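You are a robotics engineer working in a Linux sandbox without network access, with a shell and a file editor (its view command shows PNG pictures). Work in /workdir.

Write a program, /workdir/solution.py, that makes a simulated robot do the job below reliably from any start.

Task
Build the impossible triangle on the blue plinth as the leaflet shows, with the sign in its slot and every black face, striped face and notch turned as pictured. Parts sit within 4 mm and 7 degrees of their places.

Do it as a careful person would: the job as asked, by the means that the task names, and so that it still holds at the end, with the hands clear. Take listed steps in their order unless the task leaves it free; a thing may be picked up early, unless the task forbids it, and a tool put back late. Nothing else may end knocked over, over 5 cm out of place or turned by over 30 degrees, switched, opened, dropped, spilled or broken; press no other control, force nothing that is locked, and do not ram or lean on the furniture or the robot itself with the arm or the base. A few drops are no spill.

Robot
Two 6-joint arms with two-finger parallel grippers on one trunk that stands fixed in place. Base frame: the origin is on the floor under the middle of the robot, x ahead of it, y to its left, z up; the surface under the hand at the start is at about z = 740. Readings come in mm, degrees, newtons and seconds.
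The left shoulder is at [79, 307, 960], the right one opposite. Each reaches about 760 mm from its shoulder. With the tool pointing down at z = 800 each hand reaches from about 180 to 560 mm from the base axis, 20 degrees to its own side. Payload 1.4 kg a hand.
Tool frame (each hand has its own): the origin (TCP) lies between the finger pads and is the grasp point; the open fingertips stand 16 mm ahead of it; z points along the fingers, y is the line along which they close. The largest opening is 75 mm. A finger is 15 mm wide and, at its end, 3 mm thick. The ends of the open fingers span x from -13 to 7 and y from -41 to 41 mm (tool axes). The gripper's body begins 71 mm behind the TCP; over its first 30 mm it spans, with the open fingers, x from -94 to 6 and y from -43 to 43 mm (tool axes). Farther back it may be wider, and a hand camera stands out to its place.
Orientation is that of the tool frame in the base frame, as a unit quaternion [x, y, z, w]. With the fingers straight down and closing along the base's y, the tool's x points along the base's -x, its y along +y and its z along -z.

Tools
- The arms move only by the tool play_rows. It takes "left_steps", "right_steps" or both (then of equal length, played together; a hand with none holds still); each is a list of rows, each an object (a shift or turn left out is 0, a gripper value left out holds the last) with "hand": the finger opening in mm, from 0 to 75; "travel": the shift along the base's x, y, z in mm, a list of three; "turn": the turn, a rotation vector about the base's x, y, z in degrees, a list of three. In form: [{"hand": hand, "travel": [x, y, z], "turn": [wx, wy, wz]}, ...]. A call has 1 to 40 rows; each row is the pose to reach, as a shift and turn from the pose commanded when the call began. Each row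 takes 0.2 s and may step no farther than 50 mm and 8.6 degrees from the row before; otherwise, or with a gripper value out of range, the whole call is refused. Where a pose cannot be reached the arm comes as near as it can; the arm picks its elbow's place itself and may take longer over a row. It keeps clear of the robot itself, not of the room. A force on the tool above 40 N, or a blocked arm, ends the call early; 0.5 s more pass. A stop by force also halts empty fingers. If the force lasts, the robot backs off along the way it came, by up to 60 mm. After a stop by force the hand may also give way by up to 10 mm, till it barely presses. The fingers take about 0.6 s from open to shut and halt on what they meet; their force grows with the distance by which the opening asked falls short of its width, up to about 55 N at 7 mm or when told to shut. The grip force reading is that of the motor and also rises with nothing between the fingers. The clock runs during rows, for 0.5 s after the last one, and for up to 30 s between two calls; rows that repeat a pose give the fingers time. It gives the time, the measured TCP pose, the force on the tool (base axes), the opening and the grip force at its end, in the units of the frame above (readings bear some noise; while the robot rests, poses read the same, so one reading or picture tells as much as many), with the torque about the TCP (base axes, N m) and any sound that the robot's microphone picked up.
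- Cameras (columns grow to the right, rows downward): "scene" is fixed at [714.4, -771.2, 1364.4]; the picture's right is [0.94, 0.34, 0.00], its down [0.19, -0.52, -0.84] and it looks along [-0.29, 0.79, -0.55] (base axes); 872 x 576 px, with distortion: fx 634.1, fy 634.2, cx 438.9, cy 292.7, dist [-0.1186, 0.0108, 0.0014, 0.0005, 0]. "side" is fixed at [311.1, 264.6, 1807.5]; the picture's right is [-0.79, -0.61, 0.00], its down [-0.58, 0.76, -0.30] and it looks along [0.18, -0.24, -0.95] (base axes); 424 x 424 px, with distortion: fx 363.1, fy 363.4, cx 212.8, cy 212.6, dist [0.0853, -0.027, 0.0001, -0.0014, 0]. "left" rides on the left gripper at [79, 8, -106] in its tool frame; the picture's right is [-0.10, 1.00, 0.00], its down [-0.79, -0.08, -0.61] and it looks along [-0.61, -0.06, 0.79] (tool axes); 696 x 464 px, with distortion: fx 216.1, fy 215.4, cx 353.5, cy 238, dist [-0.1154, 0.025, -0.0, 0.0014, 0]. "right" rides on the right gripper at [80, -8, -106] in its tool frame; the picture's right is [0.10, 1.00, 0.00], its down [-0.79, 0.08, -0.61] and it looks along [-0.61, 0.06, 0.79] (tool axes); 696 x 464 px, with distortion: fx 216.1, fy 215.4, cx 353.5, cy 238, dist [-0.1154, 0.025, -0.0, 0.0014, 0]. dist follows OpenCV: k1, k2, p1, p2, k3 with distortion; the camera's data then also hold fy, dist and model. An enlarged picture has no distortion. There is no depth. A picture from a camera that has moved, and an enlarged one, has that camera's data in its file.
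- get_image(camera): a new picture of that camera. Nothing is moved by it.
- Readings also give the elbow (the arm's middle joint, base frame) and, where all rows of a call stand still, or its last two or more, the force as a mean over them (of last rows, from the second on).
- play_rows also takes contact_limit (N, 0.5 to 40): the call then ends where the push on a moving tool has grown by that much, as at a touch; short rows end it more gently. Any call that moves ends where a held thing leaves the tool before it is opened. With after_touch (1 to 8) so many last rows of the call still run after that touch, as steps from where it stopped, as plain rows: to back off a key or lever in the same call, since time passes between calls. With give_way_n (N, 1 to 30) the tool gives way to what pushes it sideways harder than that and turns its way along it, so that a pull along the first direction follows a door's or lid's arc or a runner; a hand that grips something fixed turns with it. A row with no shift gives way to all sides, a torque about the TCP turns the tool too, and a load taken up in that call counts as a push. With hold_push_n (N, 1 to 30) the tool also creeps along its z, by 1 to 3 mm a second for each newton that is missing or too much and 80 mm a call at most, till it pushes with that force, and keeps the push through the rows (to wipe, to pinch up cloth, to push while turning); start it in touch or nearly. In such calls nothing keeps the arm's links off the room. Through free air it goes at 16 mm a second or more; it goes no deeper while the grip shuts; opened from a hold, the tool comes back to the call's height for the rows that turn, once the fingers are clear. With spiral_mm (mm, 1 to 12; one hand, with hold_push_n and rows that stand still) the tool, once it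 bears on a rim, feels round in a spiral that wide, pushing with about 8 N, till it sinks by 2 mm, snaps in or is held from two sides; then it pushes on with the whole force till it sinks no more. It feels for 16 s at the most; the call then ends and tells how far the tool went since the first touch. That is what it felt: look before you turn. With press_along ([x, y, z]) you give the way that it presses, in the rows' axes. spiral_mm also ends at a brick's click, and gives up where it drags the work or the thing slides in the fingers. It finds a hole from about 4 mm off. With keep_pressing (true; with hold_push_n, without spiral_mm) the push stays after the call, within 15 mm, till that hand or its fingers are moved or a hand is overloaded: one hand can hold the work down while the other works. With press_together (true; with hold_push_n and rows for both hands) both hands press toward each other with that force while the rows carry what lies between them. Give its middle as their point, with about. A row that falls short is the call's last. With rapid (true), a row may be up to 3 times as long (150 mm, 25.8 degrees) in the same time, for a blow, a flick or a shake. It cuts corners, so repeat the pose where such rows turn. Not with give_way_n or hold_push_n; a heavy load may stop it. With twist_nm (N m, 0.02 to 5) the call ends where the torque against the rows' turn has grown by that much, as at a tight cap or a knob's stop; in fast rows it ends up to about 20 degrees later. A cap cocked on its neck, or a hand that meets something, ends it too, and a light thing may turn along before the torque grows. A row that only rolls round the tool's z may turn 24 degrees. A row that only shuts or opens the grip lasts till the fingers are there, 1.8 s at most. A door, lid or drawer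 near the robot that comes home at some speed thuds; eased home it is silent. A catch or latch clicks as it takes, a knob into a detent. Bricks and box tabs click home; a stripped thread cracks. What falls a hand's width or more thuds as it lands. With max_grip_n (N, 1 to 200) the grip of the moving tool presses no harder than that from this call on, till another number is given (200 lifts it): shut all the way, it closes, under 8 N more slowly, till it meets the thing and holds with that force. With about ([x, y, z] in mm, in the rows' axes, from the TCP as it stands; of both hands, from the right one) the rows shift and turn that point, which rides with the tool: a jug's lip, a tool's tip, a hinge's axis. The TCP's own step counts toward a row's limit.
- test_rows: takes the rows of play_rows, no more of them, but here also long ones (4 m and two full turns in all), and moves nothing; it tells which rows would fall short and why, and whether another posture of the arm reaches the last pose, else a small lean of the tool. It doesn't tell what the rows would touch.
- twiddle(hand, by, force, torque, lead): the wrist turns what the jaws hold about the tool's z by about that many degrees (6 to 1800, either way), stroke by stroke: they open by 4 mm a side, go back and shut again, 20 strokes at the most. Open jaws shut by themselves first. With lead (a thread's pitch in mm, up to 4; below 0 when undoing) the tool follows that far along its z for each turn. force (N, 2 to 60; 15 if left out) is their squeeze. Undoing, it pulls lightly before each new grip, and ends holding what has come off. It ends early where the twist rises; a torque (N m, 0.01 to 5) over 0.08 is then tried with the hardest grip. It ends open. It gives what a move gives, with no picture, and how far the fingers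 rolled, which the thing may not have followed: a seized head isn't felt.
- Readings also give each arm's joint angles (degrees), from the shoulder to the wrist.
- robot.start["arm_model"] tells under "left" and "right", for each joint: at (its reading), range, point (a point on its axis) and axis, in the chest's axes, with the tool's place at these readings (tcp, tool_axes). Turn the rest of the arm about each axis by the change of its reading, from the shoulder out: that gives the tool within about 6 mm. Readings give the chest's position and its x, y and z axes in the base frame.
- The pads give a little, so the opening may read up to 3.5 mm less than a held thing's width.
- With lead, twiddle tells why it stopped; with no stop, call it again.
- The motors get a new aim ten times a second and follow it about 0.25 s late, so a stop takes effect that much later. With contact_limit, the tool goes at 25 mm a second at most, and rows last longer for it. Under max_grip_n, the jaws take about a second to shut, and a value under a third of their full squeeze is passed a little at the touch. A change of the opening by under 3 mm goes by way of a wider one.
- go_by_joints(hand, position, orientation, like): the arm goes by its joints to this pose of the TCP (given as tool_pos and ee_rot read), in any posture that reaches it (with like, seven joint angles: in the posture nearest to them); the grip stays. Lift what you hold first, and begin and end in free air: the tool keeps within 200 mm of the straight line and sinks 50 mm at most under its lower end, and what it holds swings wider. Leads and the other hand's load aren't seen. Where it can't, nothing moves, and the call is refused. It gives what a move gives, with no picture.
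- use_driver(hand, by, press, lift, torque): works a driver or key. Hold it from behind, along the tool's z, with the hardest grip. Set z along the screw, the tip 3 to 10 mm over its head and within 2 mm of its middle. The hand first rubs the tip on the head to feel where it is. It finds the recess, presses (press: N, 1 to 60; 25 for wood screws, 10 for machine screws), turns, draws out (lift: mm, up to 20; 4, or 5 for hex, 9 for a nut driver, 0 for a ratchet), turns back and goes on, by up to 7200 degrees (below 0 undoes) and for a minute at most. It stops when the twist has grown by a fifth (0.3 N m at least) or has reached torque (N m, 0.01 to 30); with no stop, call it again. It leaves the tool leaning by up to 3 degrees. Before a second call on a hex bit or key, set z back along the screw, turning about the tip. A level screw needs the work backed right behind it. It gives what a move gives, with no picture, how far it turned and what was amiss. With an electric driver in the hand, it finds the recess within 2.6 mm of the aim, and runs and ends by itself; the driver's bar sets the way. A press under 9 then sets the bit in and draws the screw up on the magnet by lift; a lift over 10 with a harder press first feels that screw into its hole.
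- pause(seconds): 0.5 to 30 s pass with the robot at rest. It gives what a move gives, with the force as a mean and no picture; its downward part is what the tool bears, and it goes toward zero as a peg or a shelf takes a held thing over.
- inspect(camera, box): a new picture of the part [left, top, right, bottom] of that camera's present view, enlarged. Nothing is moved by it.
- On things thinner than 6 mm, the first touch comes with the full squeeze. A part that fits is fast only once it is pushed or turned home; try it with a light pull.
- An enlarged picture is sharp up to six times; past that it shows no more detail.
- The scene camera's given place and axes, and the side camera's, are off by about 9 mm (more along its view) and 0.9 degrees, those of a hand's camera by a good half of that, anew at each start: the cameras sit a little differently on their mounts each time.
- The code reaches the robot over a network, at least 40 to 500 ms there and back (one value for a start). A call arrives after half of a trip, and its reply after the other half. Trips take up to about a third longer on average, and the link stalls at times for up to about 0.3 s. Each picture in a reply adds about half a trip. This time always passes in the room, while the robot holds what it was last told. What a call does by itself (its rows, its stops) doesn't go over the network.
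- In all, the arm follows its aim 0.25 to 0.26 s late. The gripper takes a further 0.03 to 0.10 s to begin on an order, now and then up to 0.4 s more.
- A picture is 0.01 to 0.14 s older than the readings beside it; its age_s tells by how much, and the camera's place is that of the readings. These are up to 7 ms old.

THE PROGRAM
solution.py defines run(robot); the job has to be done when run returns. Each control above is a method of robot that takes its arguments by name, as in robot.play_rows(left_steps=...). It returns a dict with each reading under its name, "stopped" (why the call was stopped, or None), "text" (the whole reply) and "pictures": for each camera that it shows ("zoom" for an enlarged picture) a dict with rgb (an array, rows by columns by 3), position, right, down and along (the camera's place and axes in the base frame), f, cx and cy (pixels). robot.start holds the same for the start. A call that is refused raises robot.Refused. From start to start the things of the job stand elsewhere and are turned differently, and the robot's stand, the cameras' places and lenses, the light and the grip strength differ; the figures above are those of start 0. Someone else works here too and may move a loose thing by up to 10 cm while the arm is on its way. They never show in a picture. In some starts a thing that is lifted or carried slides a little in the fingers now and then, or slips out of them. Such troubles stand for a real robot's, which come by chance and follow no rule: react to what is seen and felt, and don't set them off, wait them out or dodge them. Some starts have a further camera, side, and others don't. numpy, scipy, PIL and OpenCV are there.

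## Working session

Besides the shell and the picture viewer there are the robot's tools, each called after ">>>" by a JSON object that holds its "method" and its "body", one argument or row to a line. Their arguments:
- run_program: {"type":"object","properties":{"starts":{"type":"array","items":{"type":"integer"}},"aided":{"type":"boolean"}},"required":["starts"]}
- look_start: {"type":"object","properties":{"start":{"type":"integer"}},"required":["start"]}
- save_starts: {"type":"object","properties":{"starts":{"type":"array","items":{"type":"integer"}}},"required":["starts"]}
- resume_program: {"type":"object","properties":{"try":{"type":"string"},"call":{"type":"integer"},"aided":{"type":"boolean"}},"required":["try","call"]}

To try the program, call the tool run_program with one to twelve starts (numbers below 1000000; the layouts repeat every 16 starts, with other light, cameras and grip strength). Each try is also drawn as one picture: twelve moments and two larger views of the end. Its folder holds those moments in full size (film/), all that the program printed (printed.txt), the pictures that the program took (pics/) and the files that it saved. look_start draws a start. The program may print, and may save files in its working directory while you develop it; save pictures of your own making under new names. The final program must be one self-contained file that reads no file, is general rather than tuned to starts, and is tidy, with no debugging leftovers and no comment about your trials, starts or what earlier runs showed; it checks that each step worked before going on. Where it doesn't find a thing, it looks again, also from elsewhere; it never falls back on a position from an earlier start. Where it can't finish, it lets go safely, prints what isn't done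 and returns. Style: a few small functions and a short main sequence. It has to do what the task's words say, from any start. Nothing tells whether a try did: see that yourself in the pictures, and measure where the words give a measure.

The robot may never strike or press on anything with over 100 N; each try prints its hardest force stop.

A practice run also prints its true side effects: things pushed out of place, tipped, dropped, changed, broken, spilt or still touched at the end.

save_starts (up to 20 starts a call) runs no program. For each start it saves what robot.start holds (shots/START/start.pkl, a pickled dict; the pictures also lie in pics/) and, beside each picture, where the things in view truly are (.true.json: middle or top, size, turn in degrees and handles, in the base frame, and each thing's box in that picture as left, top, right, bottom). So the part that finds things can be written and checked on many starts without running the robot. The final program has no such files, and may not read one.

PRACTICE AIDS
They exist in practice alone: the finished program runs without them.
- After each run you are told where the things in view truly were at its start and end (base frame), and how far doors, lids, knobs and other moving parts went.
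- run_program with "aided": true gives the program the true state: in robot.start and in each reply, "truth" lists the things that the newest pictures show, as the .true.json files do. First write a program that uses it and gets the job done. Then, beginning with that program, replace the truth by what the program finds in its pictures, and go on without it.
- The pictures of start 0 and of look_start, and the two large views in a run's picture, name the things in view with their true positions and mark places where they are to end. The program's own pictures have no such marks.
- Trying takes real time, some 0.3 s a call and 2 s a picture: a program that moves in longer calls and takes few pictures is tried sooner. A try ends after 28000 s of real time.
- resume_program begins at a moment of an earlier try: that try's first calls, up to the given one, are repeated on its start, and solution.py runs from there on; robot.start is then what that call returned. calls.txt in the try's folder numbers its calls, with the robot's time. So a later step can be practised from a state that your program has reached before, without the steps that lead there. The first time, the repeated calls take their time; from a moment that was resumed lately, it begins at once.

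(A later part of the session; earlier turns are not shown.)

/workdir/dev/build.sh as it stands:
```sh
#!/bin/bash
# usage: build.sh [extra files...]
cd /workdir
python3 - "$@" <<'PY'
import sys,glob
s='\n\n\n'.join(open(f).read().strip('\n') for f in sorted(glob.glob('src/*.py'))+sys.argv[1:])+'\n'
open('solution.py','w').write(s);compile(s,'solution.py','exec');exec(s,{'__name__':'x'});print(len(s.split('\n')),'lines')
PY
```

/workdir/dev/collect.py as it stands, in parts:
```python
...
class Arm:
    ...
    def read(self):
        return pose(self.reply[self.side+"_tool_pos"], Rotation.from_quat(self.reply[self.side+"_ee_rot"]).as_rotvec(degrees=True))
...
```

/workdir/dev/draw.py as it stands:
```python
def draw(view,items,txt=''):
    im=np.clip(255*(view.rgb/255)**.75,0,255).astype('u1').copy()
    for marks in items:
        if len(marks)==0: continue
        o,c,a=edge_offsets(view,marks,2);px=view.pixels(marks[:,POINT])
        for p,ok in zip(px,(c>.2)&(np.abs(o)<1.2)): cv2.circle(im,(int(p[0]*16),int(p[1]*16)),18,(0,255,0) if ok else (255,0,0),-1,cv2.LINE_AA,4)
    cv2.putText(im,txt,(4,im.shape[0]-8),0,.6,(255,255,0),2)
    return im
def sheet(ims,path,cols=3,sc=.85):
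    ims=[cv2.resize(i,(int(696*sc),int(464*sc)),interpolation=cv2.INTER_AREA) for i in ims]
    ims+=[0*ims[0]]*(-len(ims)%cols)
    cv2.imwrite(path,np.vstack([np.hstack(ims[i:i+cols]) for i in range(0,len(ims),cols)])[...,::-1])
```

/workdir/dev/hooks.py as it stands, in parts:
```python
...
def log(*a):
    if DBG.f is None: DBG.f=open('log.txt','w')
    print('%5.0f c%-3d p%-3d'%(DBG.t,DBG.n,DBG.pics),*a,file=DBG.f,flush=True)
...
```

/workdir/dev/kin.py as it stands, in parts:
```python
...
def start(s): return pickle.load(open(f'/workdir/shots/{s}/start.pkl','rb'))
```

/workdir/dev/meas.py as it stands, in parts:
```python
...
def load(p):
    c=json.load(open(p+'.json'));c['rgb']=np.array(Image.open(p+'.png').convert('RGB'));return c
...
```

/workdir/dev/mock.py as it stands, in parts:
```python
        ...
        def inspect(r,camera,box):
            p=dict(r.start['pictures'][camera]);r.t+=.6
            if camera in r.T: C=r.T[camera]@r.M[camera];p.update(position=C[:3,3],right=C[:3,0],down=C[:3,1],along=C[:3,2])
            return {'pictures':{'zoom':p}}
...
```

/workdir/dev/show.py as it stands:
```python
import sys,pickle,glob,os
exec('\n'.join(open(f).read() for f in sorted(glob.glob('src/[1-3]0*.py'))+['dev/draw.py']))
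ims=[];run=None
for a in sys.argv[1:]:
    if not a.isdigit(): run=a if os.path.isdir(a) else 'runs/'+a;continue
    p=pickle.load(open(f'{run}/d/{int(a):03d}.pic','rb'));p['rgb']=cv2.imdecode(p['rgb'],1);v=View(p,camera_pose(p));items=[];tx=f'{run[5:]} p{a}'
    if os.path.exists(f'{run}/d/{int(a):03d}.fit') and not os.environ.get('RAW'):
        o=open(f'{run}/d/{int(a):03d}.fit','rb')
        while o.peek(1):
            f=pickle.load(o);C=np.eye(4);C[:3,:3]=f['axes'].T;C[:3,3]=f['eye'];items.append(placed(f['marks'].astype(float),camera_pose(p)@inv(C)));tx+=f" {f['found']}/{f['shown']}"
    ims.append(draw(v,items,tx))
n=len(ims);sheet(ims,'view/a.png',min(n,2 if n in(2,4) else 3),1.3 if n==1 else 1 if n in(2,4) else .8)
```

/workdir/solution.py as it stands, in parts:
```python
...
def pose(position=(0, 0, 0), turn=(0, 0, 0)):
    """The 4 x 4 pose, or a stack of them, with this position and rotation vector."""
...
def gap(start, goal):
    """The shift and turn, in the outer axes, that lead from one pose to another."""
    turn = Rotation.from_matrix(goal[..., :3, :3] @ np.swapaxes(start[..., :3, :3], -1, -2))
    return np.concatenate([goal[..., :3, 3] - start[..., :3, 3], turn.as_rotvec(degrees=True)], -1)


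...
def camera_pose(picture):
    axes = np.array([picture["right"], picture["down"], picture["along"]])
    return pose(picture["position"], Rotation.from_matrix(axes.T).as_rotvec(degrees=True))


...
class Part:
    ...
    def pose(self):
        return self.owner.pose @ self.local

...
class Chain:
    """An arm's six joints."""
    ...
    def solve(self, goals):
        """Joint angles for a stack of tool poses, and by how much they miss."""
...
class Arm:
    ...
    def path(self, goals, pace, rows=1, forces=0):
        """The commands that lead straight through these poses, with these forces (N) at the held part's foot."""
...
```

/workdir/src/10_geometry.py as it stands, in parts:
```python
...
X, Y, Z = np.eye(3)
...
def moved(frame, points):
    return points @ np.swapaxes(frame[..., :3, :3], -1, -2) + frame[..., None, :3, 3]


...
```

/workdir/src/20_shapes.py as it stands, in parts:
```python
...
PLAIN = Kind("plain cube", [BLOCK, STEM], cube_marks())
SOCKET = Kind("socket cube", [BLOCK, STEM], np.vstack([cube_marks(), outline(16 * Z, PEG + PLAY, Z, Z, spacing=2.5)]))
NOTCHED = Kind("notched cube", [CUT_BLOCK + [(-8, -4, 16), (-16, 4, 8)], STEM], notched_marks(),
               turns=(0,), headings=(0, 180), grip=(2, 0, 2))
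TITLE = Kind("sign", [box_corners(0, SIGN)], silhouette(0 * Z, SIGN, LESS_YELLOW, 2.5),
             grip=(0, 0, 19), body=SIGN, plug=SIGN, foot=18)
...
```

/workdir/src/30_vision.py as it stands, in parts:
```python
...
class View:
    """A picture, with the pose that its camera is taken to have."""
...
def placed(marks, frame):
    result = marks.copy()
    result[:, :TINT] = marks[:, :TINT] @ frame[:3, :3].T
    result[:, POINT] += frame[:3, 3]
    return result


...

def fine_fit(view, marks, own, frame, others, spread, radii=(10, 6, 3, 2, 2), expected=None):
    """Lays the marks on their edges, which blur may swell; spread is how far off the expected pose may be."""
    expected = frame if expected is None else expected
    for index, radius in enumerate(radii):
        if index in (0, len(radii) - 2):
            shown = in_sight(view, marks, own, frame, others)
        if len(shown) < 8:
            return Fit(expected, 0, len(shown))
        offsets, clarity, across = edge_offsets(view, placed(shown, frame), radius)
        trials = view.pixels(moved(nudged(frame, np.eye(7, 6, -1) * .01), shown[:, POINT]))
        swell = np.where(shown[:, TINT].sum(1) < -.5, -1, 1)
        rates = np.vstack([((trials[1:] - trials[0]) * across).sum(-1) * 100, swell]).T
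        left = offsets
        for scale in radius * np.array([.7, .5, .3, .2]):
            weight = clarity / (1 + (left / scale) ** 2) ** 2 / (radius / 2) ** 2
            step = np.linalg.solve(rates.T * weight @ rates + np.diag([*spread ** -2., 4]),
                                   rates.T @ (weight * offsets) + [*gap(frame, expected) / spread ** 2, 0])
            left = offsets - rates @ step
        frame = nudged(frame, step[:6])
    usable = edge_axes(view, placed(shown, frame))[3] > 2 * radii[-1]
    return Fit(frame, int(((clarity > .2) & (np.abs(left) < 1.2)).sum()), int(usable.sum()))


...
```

View /workdir/view/a.png

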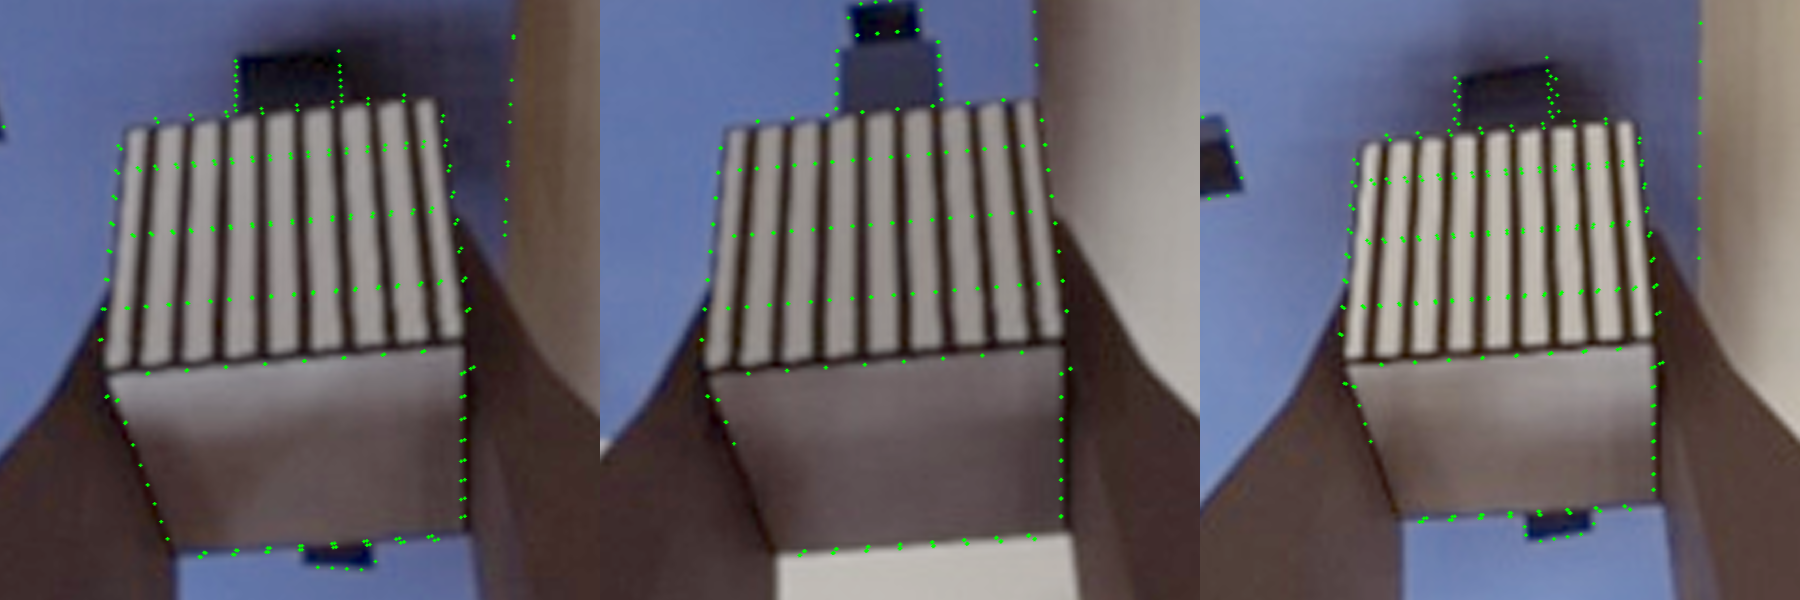

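```bash
cd /workdir && cat > dev/seated.py <<'E'
import sys,re,pickle,glob
src='\n'.join(open(f).read() for f in sorted(glob.glob('src/[1-3]*.py')))
exec(src);np.set_printoptions(precision=2,suppress=True,floatmode='fixed',sign=' ')
D=[]
for d in sorted(glob.glob('runs/01[35]_start*')):
    for l in open(d+'/log.txt'):
        if 'GRASP' in l: kind=[k for k in(PLAIN,SOCKET,NOTCHED,TITLE) if k.name in l][0];w=re.search(r' w (\d+)',l)[1];seat=np.array(re.search(r'to \[(.*?)\]',l)[1].split(),float)
        m=re.search(r'p(\d+) +press +c\w* \[(.*?)\]',l)
        if not m or float(m[2].split()[2])>-9 or seat[2]>30: continue
        p=pickle.load(open(f'{d}/d/{int(m[1]):03d}.pic','rb'));p['rgb']=cv2.imdecode(p['rgb'],1);o=open(f'{d}/d/{int(m[1]):03d}.fit','rb');F=[]
        while o.peek(1): F.append(pickle.load(o))
        def cam(f): C=np.eye(4);C[:3,:3]=f['axes'].T;C[:3,3]=f['eye'];return C
        b,f=F[0],F[-1];B=cam(f)@inv(cam(b))@b['pose'];e=moved(inv(f['pose']),f['eye'][None])[0]
        D.append((kind.name[-4:]+('y' if abs(e[1])>abs(e[0]) else 'x'),View(p,cam(f)),placed(f['marks'].astype(float),inv(f['pose'])),f['pose'],moved(B,seat[None]-kind.foot*Z)[0],kind))
for name,s in(('swell',src),('none',src.replace('** -2., 4]','** -2., 4e6]'))):
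    G={};exec(s,G);E={}
    for k,v,m,P,foot,kind in D:
        f=G['fine_fit'](v,m,[],P,[],np.repeat([4.,8],3));e=moved(f.pose,-kind.foot*Z[None])[0]-foot
        a=(P[:3,3]-v.eye)*[1,1,0];a/=norm(a);E.setdefault(k,[]).append([e@a,e@np.cross(Z,a),e[2]])
    for k,e in E.items(): print(name,k,len(e),np.mean(e,0),np.std(e,0))
E
python3 dev/seated.py; for s in 0 7 12; do dev/L 015_start$s | grep -v " land " | cut -d' ' -f4- | sed 's/ from.*to / /; s/cpu.*//' > /tmp/l$s; done; head -24 /tmp/l0; grep -B22 -m1 STOPPED /tmp/l7
```

```text
swell signx 7 [-0.34 -0.53  0.91] [ 2.01  0.17  0.88]
swell cubex 11 [ 0.32  0.20  0.19] [ 0.40  0.23  0.18]
swell cubey 22 [-0.02 -0.13  0.31] [ 0.53  0.25  0.17]
swell signy 2 [ 1.86 -0.13  0.36] [ 0.10  0.05  0.34]
none signx 7 [-0.51 -0.52  1.03] [ 2.19  0.16  1.02]
none cubex 11 [ 0.29  0.22  0.17] [ 0.36  0.22  0.19]
none cubey 22 [-0.05 -0.13  0.31] [ 0.53  0.24  0.17]
none signy 2 [ 2.01 -0.14  0.27] [ 0.13  0.04  0.35]
p2 GRASP sign right merit -16.6 lean 35 w 50.0 [48.0 66.0 4.0] 
p5 held 48.9 [0.6 -0.1 -1.8 0.7 -0.8 1.2]
p8 WAY [1 -1] outward -1
p9 slide c [-14.0 -3.0 -3.1] tilt [4.7 9.9 -0.2] dq [0.0 0.5 0.9 -0.0 -0.7] elb 58
p10 slide c [-9.1 -2.7 -4.7] tilt [6.5 10.5 -0.2] dq [0.3 0.5 1.6 4.3 -1.8] elb 66
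p11 slide c [-4.2 -2.8 -4.5] tilt [5.6 10.1 -0.1] dq [0.5 0.8 1.6 4.2 -2.1] elb 66
p12 slide c [-3.0 -2.7 -4.5] tilt [5.5 10.2 -0.1] dq [0.7 1.1 1.4 5.3 -2.6] elb 67
p13 slide c [-2.3 -2.7 -4.5] tilt [5.5 10.2 -0.0] dq [1.1 0.9 1.0 3.2 -3.7] elb 67
p15 WAY [1 -1] outward -1
p16 slide c [-12.5 -2.4 -2.9] tilt [4.3 10.0 0.1] dq [0.1 0.3 0.6 -0.0 -0.8] elb 61
p17 slide c [-3.7 -2.3 -4.5] tilt [5.4 10.1 -0.0] dq [0.4 0.4 1.4 3.2 -2.0] elb 69
p18 slide c [0.4 -2.5 -3.7] tilt [4.4 10.0 0.5] dq [0.5 0.7 1.2 3.2 -2.6] elb 69
p19 slide c [0.4 -2.3 -3.6] tilt [4.8 10.3 0.2] dq [0.9 0.7 0.7 2.3 -3.5] elb 70
p20 slide c [0.4 -2.4 -2.5] tilt [4.6 9.9 0.9] dq [1.0 0.9 0.8 1.9 -3.8] elb 69
p21 WAY [1 1] outward 1
p22 slide c [-15.5 -2.3 -1.1] tilt [4.9 9.8 0.2] dq [0.0 0.3 0.8 0.0 -0.2] elb 52
p23 slide c [-1.5 2.9 -5.0] tilt [4.9 9.1 -0.1] dq [-0.6 0.4 0.9 2.0 0.9] elb 60
p24 WAY [1 -1] outward -1
p25 slide c [-12.0 -2.3 -3.0] tilt [4.3 9.5 0.1] dq [0.1 0.5 0.6 -0.3 -0.5] elb 62
p26 slide c [-6.3 -2.1 -4.8] tilt [6.0 9.9 -0.2] dq [0.4 0.5 1.4 3.4 -2.0] elb 69
p27 slide c [-3.4 -2.1 -4.8] tilt [5.6 10.1 0.1] dq [0.6 0.9 1.0 4.4 -2.7] elb 69
p28 slide c [-0.0 -2.2 -4.2] tilt [4.7 9.8 0.2] dq [1.0 0.7 1.0 1.7 -3.3] elb 69
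p29 slide c [0.2 -2.1 -3.9] tilt [4.8 10.1 0.1] dq [1.1 0.7 1.0 1.8 -4.1] elb 69
p32 WAY [1 1] outward 1
p98 press c [0.5 0.6 -13.4] tilt [0.5 -1.1 -0.0] dq [0.1 0.8 0.1 -0.1 -0.2] elb 75
p99 placed [0.1 -0.6 0.9 0.4 -0.1 0.6]
p99 GRASP plain cube left merit -10.3 lean 15 w 32.0 [-66.0 -22.0 28.0] 
p103 held 31.2 [0.7 -0.1 -2.4 0.7 0.4 0.6]
p107 WAY [1 -1] outward -1
p108 slide c [-2.9 -1.0 -1.2] tilt [7.6 7.6 -0.2] dq [0.1 0.5 0.2 0.3 -0.0] elb 101
p109 slide c [0.6 1.4 -3.7] tilt [7.3 7.9 -0.0] dq [0.4 0.6 0.4 2.5 -1.0] elb 102
p111 WAY [-1 -1] outward -1
p112 slide c [-4.0 -1.5 -1.2] tilt [8.0 7.7 -0.2] dq [0.1 0.7 -0.1 0.4 0.3] elb 94
p113 slide c [0.1 1.1 -2.5] tilt [8.0 7.6 -0.2] dq [-0.4 0.7 0.7 1.6 1.9] elb 94
p114 press c [-0.1 0.8 -13.8] tilt [0.1 1.1 0.5] dq [0.1 1.0 0.0 0.2 0.6] elb 88
p115 placed [-0.2 -0.5 0.9 0.7 -0.0 0.6]
p115 GRASP plain cube right merit -13.0 lean 25 w 32.0 [-22.0 -66.0 28.0] 
p118 held 31.2 [0.2 0.2 0.0 -0.7 -0.2 0.5]
p121 WAY [1 -1] outward -1
p122 slide c [-4.4 -4.5 -1.0] tilt [8.0 7.7 -0.1] dq [0.0 0.7 0.5 0.6 -0.2] elb 72
p123 slide c [-2.8 -2.3 -1.3] tilt [8.0 7.8 -0.4] dq [0.6 0.7 1.9 2.1 -1.8] elb 73
p124 slide c [0.4 0.3 -5.2] tilt [7.5 7.6 -0.5] dq [0.7 0.9 1.1 3.3 -2.2] elb 74
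p125 press c [-0.2 0.1 -13.8] tilt [0.2 0.2 0.0] dq [-0.1 1.1 0.6 -0.5 -0.3] elb 56
p126 placed [-0.2 -0.2 0.3 0.1 1.0 0.2]
p126 GRASP plain cube right merit -11.8 lean 15 w 32.0 [22.0 -66.0 28.0] 
p129 held 31.1 [-0.8 -0.1 -2.0 0.4 -0.0 -0.1]
p133 STOPPED stopped in row 9 (right hand): the arm was blocked (hand on something outside); the commanded pose is now the measured one
```

```bash
cd /workdir && grep -E " p13[0-3] " runs/015_start7/log.txt | sed -E 's/ +/ /g; s/\[ /[/g' | cut -c1-140; grep -A12 Traceback runs/015_start7/log.txt | grep -E "in [a-z]"; tail -22 runs/015_start7/log.txt | grep -E ", in "; dev/L 015_start2 | grep -v " land " | cut -d' ' -f4- | sed 's/ from.*to / /; s/cpu.*//' | grep -A14 -E "66.0 22.0"; python3 dev/show.py 015_start7 130 131 132 133
```

```text
 479 c288 p130 fit 2180 242 302 0.80 [28.6 7.1 21.4 -0.2 -3.4 -0.8]
 479 c288 p130 fit 424 63 80 0.79 [0.0 0.1 0.0 0.1 0.1 0.0]
 479 c288 p130 fit 424 61 76 0.80 [0.1 0.3 -0.1 0.4 0.1 0.5]
 483 c290 p131 fit 2180 198 248 0.80 [-15.8 -16.3 -21.9 -2.4 2.9 0.1]
 483 c290 p131 fit 424 68 80 0.85 [0.0 0.1 0.0 0.1 -0.0 0.0]
 483 c290 p131 fit 424 64 77 0.83 [0.1 0.3 -0.1 0.3 -0.1 0.3]
 483 c290 p131 land c [-28.4 -5.0 42.5] tilt [12.5 8.1 0.4] dq [0.1 1.4 1.1 -1.2 0.7] elb 69
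 486 c292 p132 fit 2180 194 246 0.79 [-0.3 -1.3 -0.7 -0.4 -0.0 0.0]
 486 c292 p132 fit 424 62 78 0.79 [0.0 0.0 -0.0 0.1 -0.0 0.0]
 486 c292 p132 fit 424 63 78 0.81 [0.1 0.2 -0.1 0.1 -0.1 0.0]
 486 c292 p132 land c [-28.6 -5.5 42.2] tilt [13.4 9.2 0.5] dq [0.2 4.2 2.3 -0.3 1.6] elb 71
 489 c294 p133 fit 2180 195 253 0.77 [-0.0 -0.6 -0.0 -0.3 -0.1 0.1]
 489 c294 p133 fit 424 63 78 0.81 [0.0 0.0 -0.0 0.0 -0.0 0.0]
 489 c294 p133 fit 424 62 78 0.79 [0.1 0.3 -0.1 0.1 -0.1 0.0]
 489 c294 p133 land c [-29.3 -6.6 42.1] tilt [13.0 9.6 0.4] dq [0.2 6.4 3.8 -0.6 2.7] elb 70
 495 c296 p133 STOPPED stopped in row 9 (right hand): the arm was blocked (hand on something outside); the commanded pose is now the measure
 495 c296 p133 Traceback (most recent call last):
  File "solution.py", line 868, in run
  File "solution.py", line 796, in run
  File "solution.py", line 746, in plug_in
  File "solution.py", line 838, in new
  File "solution.py", line 719, in land
  File "solution.py", line 796, in run
  File "solution.py", line 746, in plug_in
  File "solution.py", line 838, in new
  File "solution.py", line 719, in land
  File "solution.py", line 699, in push
  File "solution.py", line 534, in push
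  File "solution.py", line 502, in play
p83 GRASP plain cube left merit -10.3 lean 25 w 32.0 [-66.0 22.0 28.0] 
p86 held 30.8 [-0.3 -0.1 0.3 -0.4 0.2 0.0]
p90 WAY [-1 1] outward -1
p91 slide c [-2.4 -3.3 -0.8] tilt [7.7 7.4 -0.2] dq [-0.0 0.7 0.6 0.7 -0.1] elb 92
p92 slide c [0.3 1.7 -3.0] tilt [7.5 7.7 0.2] dq [0.3 1.2 0.6 3.5 -1.1] elb 95
p93 WAY [1 1] outward -1
p94 slide c [-4.3 -4.0 -0.9] tilt [7.6 8.1 -0.4] dq [-0.1 0.9 0.3 0.7 0.2] elb 90
p95 slide c [-1.6 -0.8 -1.2] tilt [7.9 7.6 -0.3] dq [-0.6 1.0 0.9 2.6 1.8] elb 90
p96 slide c [0.4 1.5 -6.4] tilt [7.9 6.9 -0.4] dq [-0.7 0.6 0.5 1.1 2.3] elb 90
p97 WAY [-1 1] outward -1
p98 slide c [-3.6 -3.1 -0.9] tilt [7.7 8.3 0.3] dq [-0.2 1.2 -0.5 1.6 -0.4] elb 96
p99 slide c [0.4 1.3 -2.7] tilt [7.3 7.7 -0.3] dq [0.4 1.3 0.7 3.2 -1.0] elb 96
p100 WAY [1 1] outward -1
p101 slide c [-5.2 -3.2 -1.0] tilt [7.9 7.9 -0.1] dq [-0.0 1.1 0.1 0.9 0.4] elb 93
p102 slide c [-1.4 -1.1 -1.4] tilt [8.1 7.9 -0.1] dq [-0.6 1.2 1.0 2.2 1.8] elb 93
```

View /workdir/view/a.png

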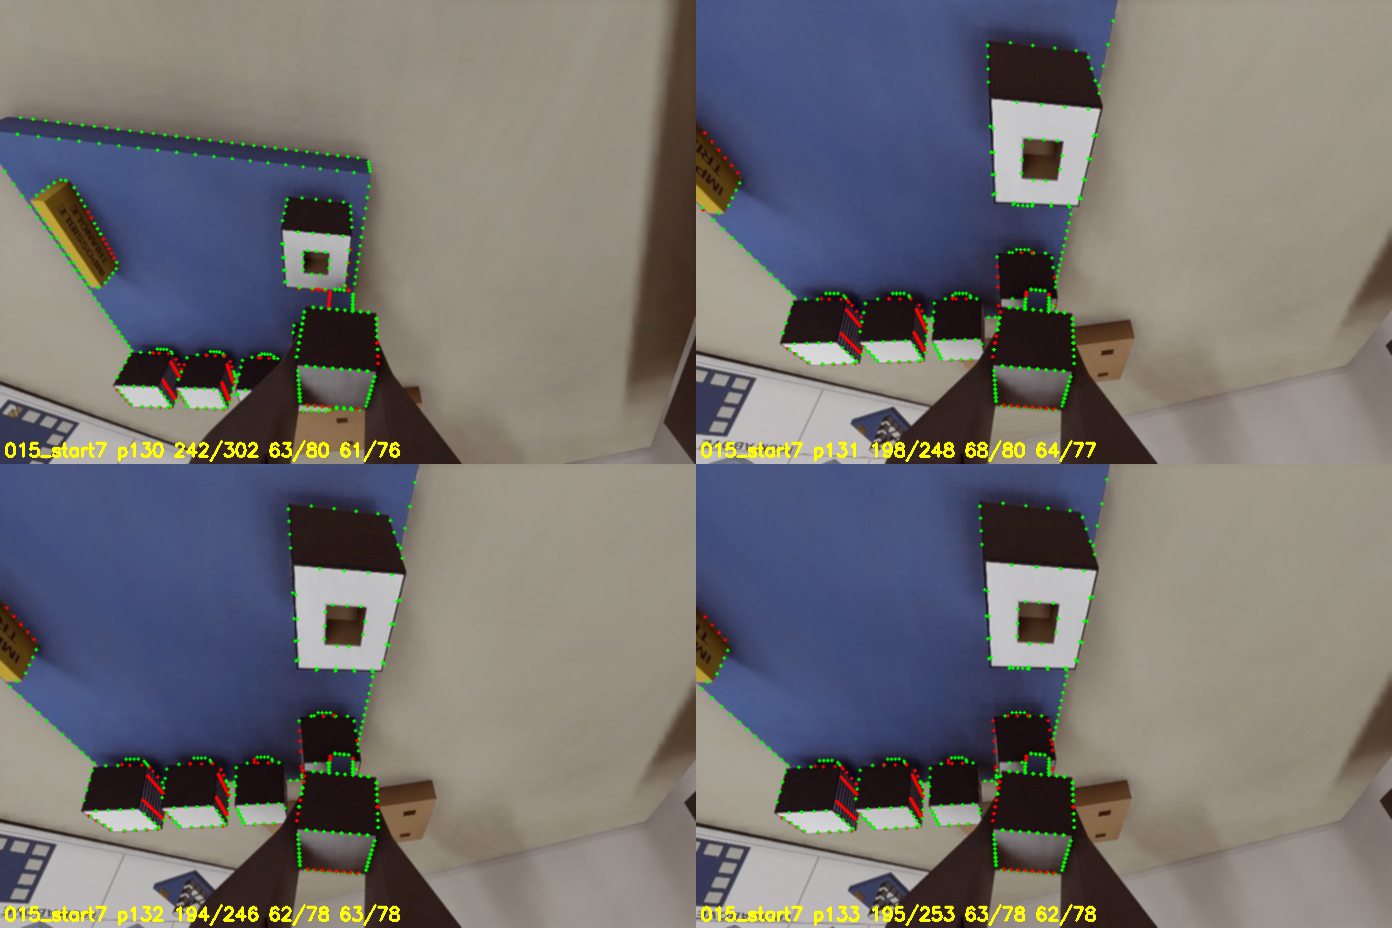

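```bash
cd /workdir && grep -E " p(116|119|120|126|127|128) .*fit (1...|2...|9..) " runs/015_start7/log.txt | sed -E 's/ +/ /g; s/\[ /[/g'; sed -n '258,264p;283,291p' runs/015_start7/calls.txt | tr '\n' ';'; python3 - <<'E'
import pickle,sys;sys.path.insert(0,'dev')
from kin import start
exec(open('solution.py').read())
S=start(7);side='right';ch=Chain(S,side)
T0=pose(S[side+'_tool_pos'],Rotation.from_quat(S[side+'_ee_rot']).as_rotvec(degrees=True))
for n in(118,119,120,129,130,131):
    p=pickle.load(open(f'runs/015_start7/d/{n:03d}.pic','rb'));read=camera_pose(p)@inv(inv(T0)@camera_pose(S['pictures'][side]))
    print(n,p.get('age_s'),read[:3,3],ch.solve(read[None])[0])
print(ch.range.T)
E
for d in runs/01[35]_*; do grep -E "fit (7..|9..|1...|2...|3...) " $d/log.txt | tr -d '[]' | awk -v d=$d '{z=$11;if(z<0)z=-z;if(z>9)print d,$3,$9,$10,$11,$12,$13,$14}'; done | head -20
```

```text
 421 c257 p116 fit 1448 288 299 0.96 [-19.5 -1.5 1.0 0.1 2.0 0.7]
 434 c264 p119 fit 1968 237 286 0.83 [21.6 -5.9 6.5 -1.4 -3.3 -1.2]
 439 c266 p120 fit 1968 211 255 0.83 [-0.9 -4.8 -9.3 0.1 0.1 -0.1]
 457 c279 p126 fit 2180 265 323 0.82 [-0.3 0.5 1.6 -0.1 0.0 0.1]
 464 c281 p127 fit 1236 245 259 0.95 [-16.1 10.2 3.5 2.5 1.0 0.9]
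 468 c283 p128 fit 1236 208 225 0.92 [-0.8 0.7 0.3 0.1 0.1 0.1]
258 424.6 s play_rows;259 424.9 s inspect;260 426.3 s play_rows;261 426.4 s inspect;262 429.2 s play_rows;263 434.0 s play_rows;264 434.1 s inspect;283 468.4 s inspect;284 469.8 s play_rows;285 469.8 s inspect;286 472.5 s play_rows;287 479.1 s play_rows;288 479.1 s inspect;289 483.4 s play_rows;290 483.4 s inspect;291 486.4 s play_rows;118 0.026 [ 320.4 -209.9  793.6] [[ 12.7  21.6 124.6  40.2  65.0 -87.0]]
119 0.023 [ 398.8  104.0  860.8] [[ 48.7  57.9  45.3  59.1  86.6   2.7]]
120 0.029 [ 415.2  103.1  818.9] [[ 51.3  51.8  68.4  33.3  99.0   1.0]]
129 0.047 [ 337.2 -275.4  791.1] [[   5.5   21.3  124.9   38.8  105.5   86.2]]
130 0.042 [ 369.5   67.8  866.0] [[ 48.4  51.1  56.2  61.6  86.1   2.2]]
131 0.029 [ 395.0   78.8  842.8] [[ 45.1  47.7  69.1  42.3  80.0   1.7]]
[[-148.0  -88.0    2.0  -88.0    2.0 -118.0]
 [ 173.0  118.0  175.0   88.0  178.0  118.0]]
runs/013_start7 p13 -39.2 -20.9 -43.5 -4.9 7.9 -1.2
runs/013_start7 p14 31.1 15.3 48.0 4.4 -7.4 -1.5
runs/015_start7 p120 -0.9 -4.8 -9.3 0.1 0.1 -0.1
runs/015_start7 p130 28.6 7.1 21.4 -0.2 -3.4 -0.8
runs/015_start7 p131 -15.8 -16.3 -21.9 -2.4 2.9 0.1
```

```bash
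cd /workdir && python3 - <<'E'
import pickle,sys;sys.path.insert(0,'dev')
from kin import start
exec(open('solution.py').read())
S=start(7);side='right';ch=Chain(S,side)
T0=pose(S[side+'_tool_pos'],Rotation.from_quat(S[side+'_ee_rot']).as_rotvec(degrees=True));M=inv(T0)@camera_pose(S['pictures'][side])
cal=pickle.load(open('runs/015_start7/d/002.fit','rb'));mount=inv(cal['pose'])@M
for n in(119,120,121,122,123,124,125,126,130,131,132,133):
    p=pickle.load(open(f'runs/015_start7/d/{n:03d}.pic','rb'));read=camera_pose(p)@inv(M)
    f=pickle.load(open(f'runs/015_start7/d/{n:03d}.fit','rb'));C=np.eye(4);C[:3,:3]=f['axes'].T;C[:3,3]=f['eye']
    true=pose((438,54,764),-130*Z)@inv(f['pose'])@C@inv(mount)
    print(n,read[:3,3],ch.solve(read[None])[0],gap(read,true),gap(read,C@inv(mount)),f['frame'][:3,3])
E
```

```text
119 [ 398.8  104.0  860.8] [[ 48.7  57.9  45.3  59.1  86.6   2.7]] [-16.3   9.7   0.8   3.4  -4.5   4.1] [ 0.9  5.2  2.5  1.9 -7.8  2.0] [ 436.7   51.0  764.0]
120 [ 415.2  103.1  818.9] [[ 51.3  51.8  68.4  33.3  99.0   1.0]] [-15.7  14.8   9.9   3.4  -4.6   4.2] [-16.6   7.6   0.8   3.4  -4.5   3.1] [ 436.7   51.0  764.0]
121 [ 415.3   97.7  806.9] [[ 50.9  52.0  70.8  30.9  98.6   0.6]] [-15.2  14.9  10.1   3.3  -4.6   4.2] [-16.6   7.6   9.9   3.3  -4.7   3.1] [ 435.9   46.1  764.0]
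122 [ 413.9   98.8  799.3] [[ 50.9  52.3  72.1  29.0  98.3   0.9]] [-14.4  14.4  10.5   3.4  -4.7   4.1] [-16.6   7.6  10.1   3.3  -4.7   3.1] [ 435.5   46.0  764.0]
123 [ 409.4   99.5  799.1] [[ 51.4  52.0  72.8  28.9  98.6   1.3]] [-12.7  14.0  10.5   3.5  -4.8   3.8] [-16.6   7.6  10.5   3.4  -4.7   3.1] [ 434.8   46.6  764.0]
124 [ 404.7   98.3  795.5] [[ 51.6  51.7  73.9  28.5  98.3   1.3]] [-10.9  14.6  10.1   3.5  -4.8   3.3] [-16.6   7.6  10.5   3.4  -4.9   3.1] [ 433.3   47.2  764.0]
125 [ 412.5   98.4  789.3] [[ 48.3  60.9  56.0  44.4  89.8   1.4]] [-10.6  15.5   6.8   3.6  -4.9   3.4] [-16.6   7.6  10.1   3.5  -4.8   3.1] [ 432.1   46.9  764.0]
126 [ 409.0   95.2  827.0] [[ 48.4  58.9  51.0  52.7  89.7   1.4]] [-10.3  15.0   5.3   3.7  -4.9   3.3] [-16.6   7.6   6.8   3.6  -4.9   3.1] [ 431.8   46.0  764.0]
130 [ 369.5   67.8  866.0] [[ 48.4  51.1  56.2  61.6  86.1   2.2]] [-20.3   1.0 -13.0   1.4  -2.6   3.3] [-3.0  2.5  2.9  1.1 -6.0  2.4] [ 431.5   46.6  764.0]
131 [ 395.0   78.8  842.8] [[ 45.1  47.7  69.1  42.3  80.0   1.7]] [-9.0 13.9  8.1  3.8 -5.5  3.2] [-25.0  -6.1 -13.0   1.4  -2.6   3.1] [ 433.3   46.6  764.0]
132 [ 394.6   77.6  841.4] [[ 44.7  47.1  70.8  40.7  79.1   1.6]] [-8.7 14.6  9.1  4.2 -5.5  3.1] [-25.0  -6.1   8.1   3.7  -5.5   3.1] [ 421.9   33.9  764.0]
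133 [ 394.4   78.5  841.0] [[ 44.8  47.7  69.7  41.8  79.0   1.7]] [-8.4 14.9  9.4  4.4 -5.4  3.0] [-25.0  -6.1   9.1   4.1  -5.5   3.1] [ 421.6   33.2  764.0]
```

```bash
cd /workdir && cat > dev/x.py <<'E'
import pickle
def run(robot):
    out=[]
    print(robot.start['right_tool_pos'],robot.start['right_joint angles'],robot.start['text'][:300])
    for i in range(3):
        r=robot.inspect(camera='right',box=[133,11,574,303]);out.append(r['pictures']['zoom'])
        T=r.get('truth') or [];T=T if isinstance(T,list) else T['things']
        print(out[-1]['position'],[(t['centre'],t['yaw']) for t in T if t['name']=='plinth' or t['centre'][2]>800])
        r=robot.pause(seconds=.5);print(r['right_tool_pos'],r['right_joint angles'])
    pickle.dump(out,open('x.pkl','wb'))
E
dev/build.sh dev/x.py
```

```text
816 lines
```

>>> {"method": "resume_program", "body": {
  "try": "015_start7",
  "call": 287,
  "aided": true
}}

```text
start 7: the program ran to its end; ended at 483 s after 6 calls; force stops 0; side effects: it cube5 is still touched; picture: runs/016_start7/film.png
truly, at the start (base frame, mm): plinth middle [548.0, 52.0, 752.0], turned -153.0 degrees; plain cube middle [418.0, 292.0, 779.0], turned -118.0 degrees; socket cube middle [389.0, -189.0, 779.0], turned 12.0 degrees; plain cube middle [451.0, 354.0, 779.0], turned -28.0 degrees; plain cube middle [321.0, -204.0, 779.0], turned -78.0 degrees; plain cube middle [480.0, 259.0, 779.0], turned -28.0 degrees; plain cube middle [336.0, -273.0, 779.0], turned -78.0 degrees; plain cube middle [539.0, 228.0, 779.0], turned -118.0 degrees; socket cube middle [512.0, 321.0, 779.0], turned -118.0 degrees; notched cube middle [404.0, -258.0, 779.0], turned -78.0 degrees; title sign middle [462.0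, -209.0, 768.0], turned -78.0 degrees; sign holder middle [394.0, -224.0, 752.0], turned -78.0 degrees; cube holder middle [494.0, 291.0, 752.0], turned -118.0 degrees
truly, at the end (base frame, mm): plinth middle [438.0, 54.0, 752.0], turned -130.0 degrees; plain cube middle [431.0, 147.0, 779.0], turned -130.0 degrees; socket cube middle [389.0, -189.0, 779.0], turned 12.0 degrees; plain cube middle [531.0, 62.0, 779.0], turned -130.0 degrees; plain cube middle [402.0, 114.0, 779.0], turned -130.0 degrees; plain cube middle [464.0, 119.0, 779.0], turned -130.0 degrees; plain cube middle [361.0, 85.0, 854.0], turned 50.0 degrees; plain cube middle [498.0, 90.0, 779.0], turned -130.0 degrees; socket cube middle [345.0, 47.0, 779.0], turned -130.0 degrees; notched cube middle [403.0, -258.0, 779.0], turned -78.0 degrees; title sign middle [457.0, -25.0, 768.0], turned -130.0 degrees; cube holder middle [494.0, 291.0, 752.0], turned -118.0 degrees; sign holder middle [394.0, -224.0, 752.0], turned -78.0 degrees
[369.5, 68.5, 867.7] [48.4, 50.8, 0.0, 56.5, 61.3, 86.2, 2.3] time: 479.1
left_tool_pos: [289.5, 391.6, 960.2]
left_ee_rot: [0.056, 0.998, 0.022, 0.016]
left_force: [-0.1, 0.9, 0.1]
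left_ft_torque: [-0.01, 0.02, -0.02]
left_gripper_width: 50.0
left_grip_force: 0.1
left_joint angles: [-16.6, 1.0, 0.0, 107.9, 68.5, 91.7, -23.0]
left_elbow: [81.0, 307.3, 1222.5]

[312.8 -13.2 954.3] [([438.0, 54.0, 752.0], -130.0), ([349.0, 71.0, 837.0], 50.0)]
[368.9, 68.1, 865.8] [48.4, 51.3, 0.0, 56.0, 61.7, 86.1, 2.3]
[313.1 -12.9 954.8] [([438.0, 54.0, 752.0], -130.0), ([361.0, 85.0, 854.0], 50.0)]
[369.0, 68.2, 865.9] [48.4, 51.3, 0.0, 56.0, 61.7, 86.1, 2.3]
[313.2 -12.8 954.8] [([438.0, 54.0, 752.0], -130.0), ([361.0, 85.0, 854.0], 50.0)]
[369.0, 68.2, 865.9] [48.4, 51.3, 0.0, 56.0, 61.7, 86.1, 2.3]
```

```bash
cd /workdir && ls shots shots/1 shots/1/pics | tr '\n' ' '; python3 - <<'E'
import cv2,numpy as np,glob
rows=[]
for s in(1,3,4,8,11,14):
    rows.append(np.hstack([cv2.resize(cv2.imread(glob.glob(f'shots/{s}/pics/*{c}.png')[0]),(345,230),interpolation=3) for c in('scene','left','right')]))
cv2.imwrite('view/a.png',np.hstack([np.vstack(rows[:3]),np.vstack(rows[3:])]))
E
```

```text
shots: 0 1 10 11 12 13 14 15 2 3 4 5 6 7 8 9  shots/1: pics start.pkl  shots/1/pics: 000_left.json 000_left.png 000_left.true.json 000_right.json 000_right.png 000_right.true.json 000_scene.json 000_scene.png 000_scene.true.json 000_side.json 000_side.png 000_side.true.json 
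```

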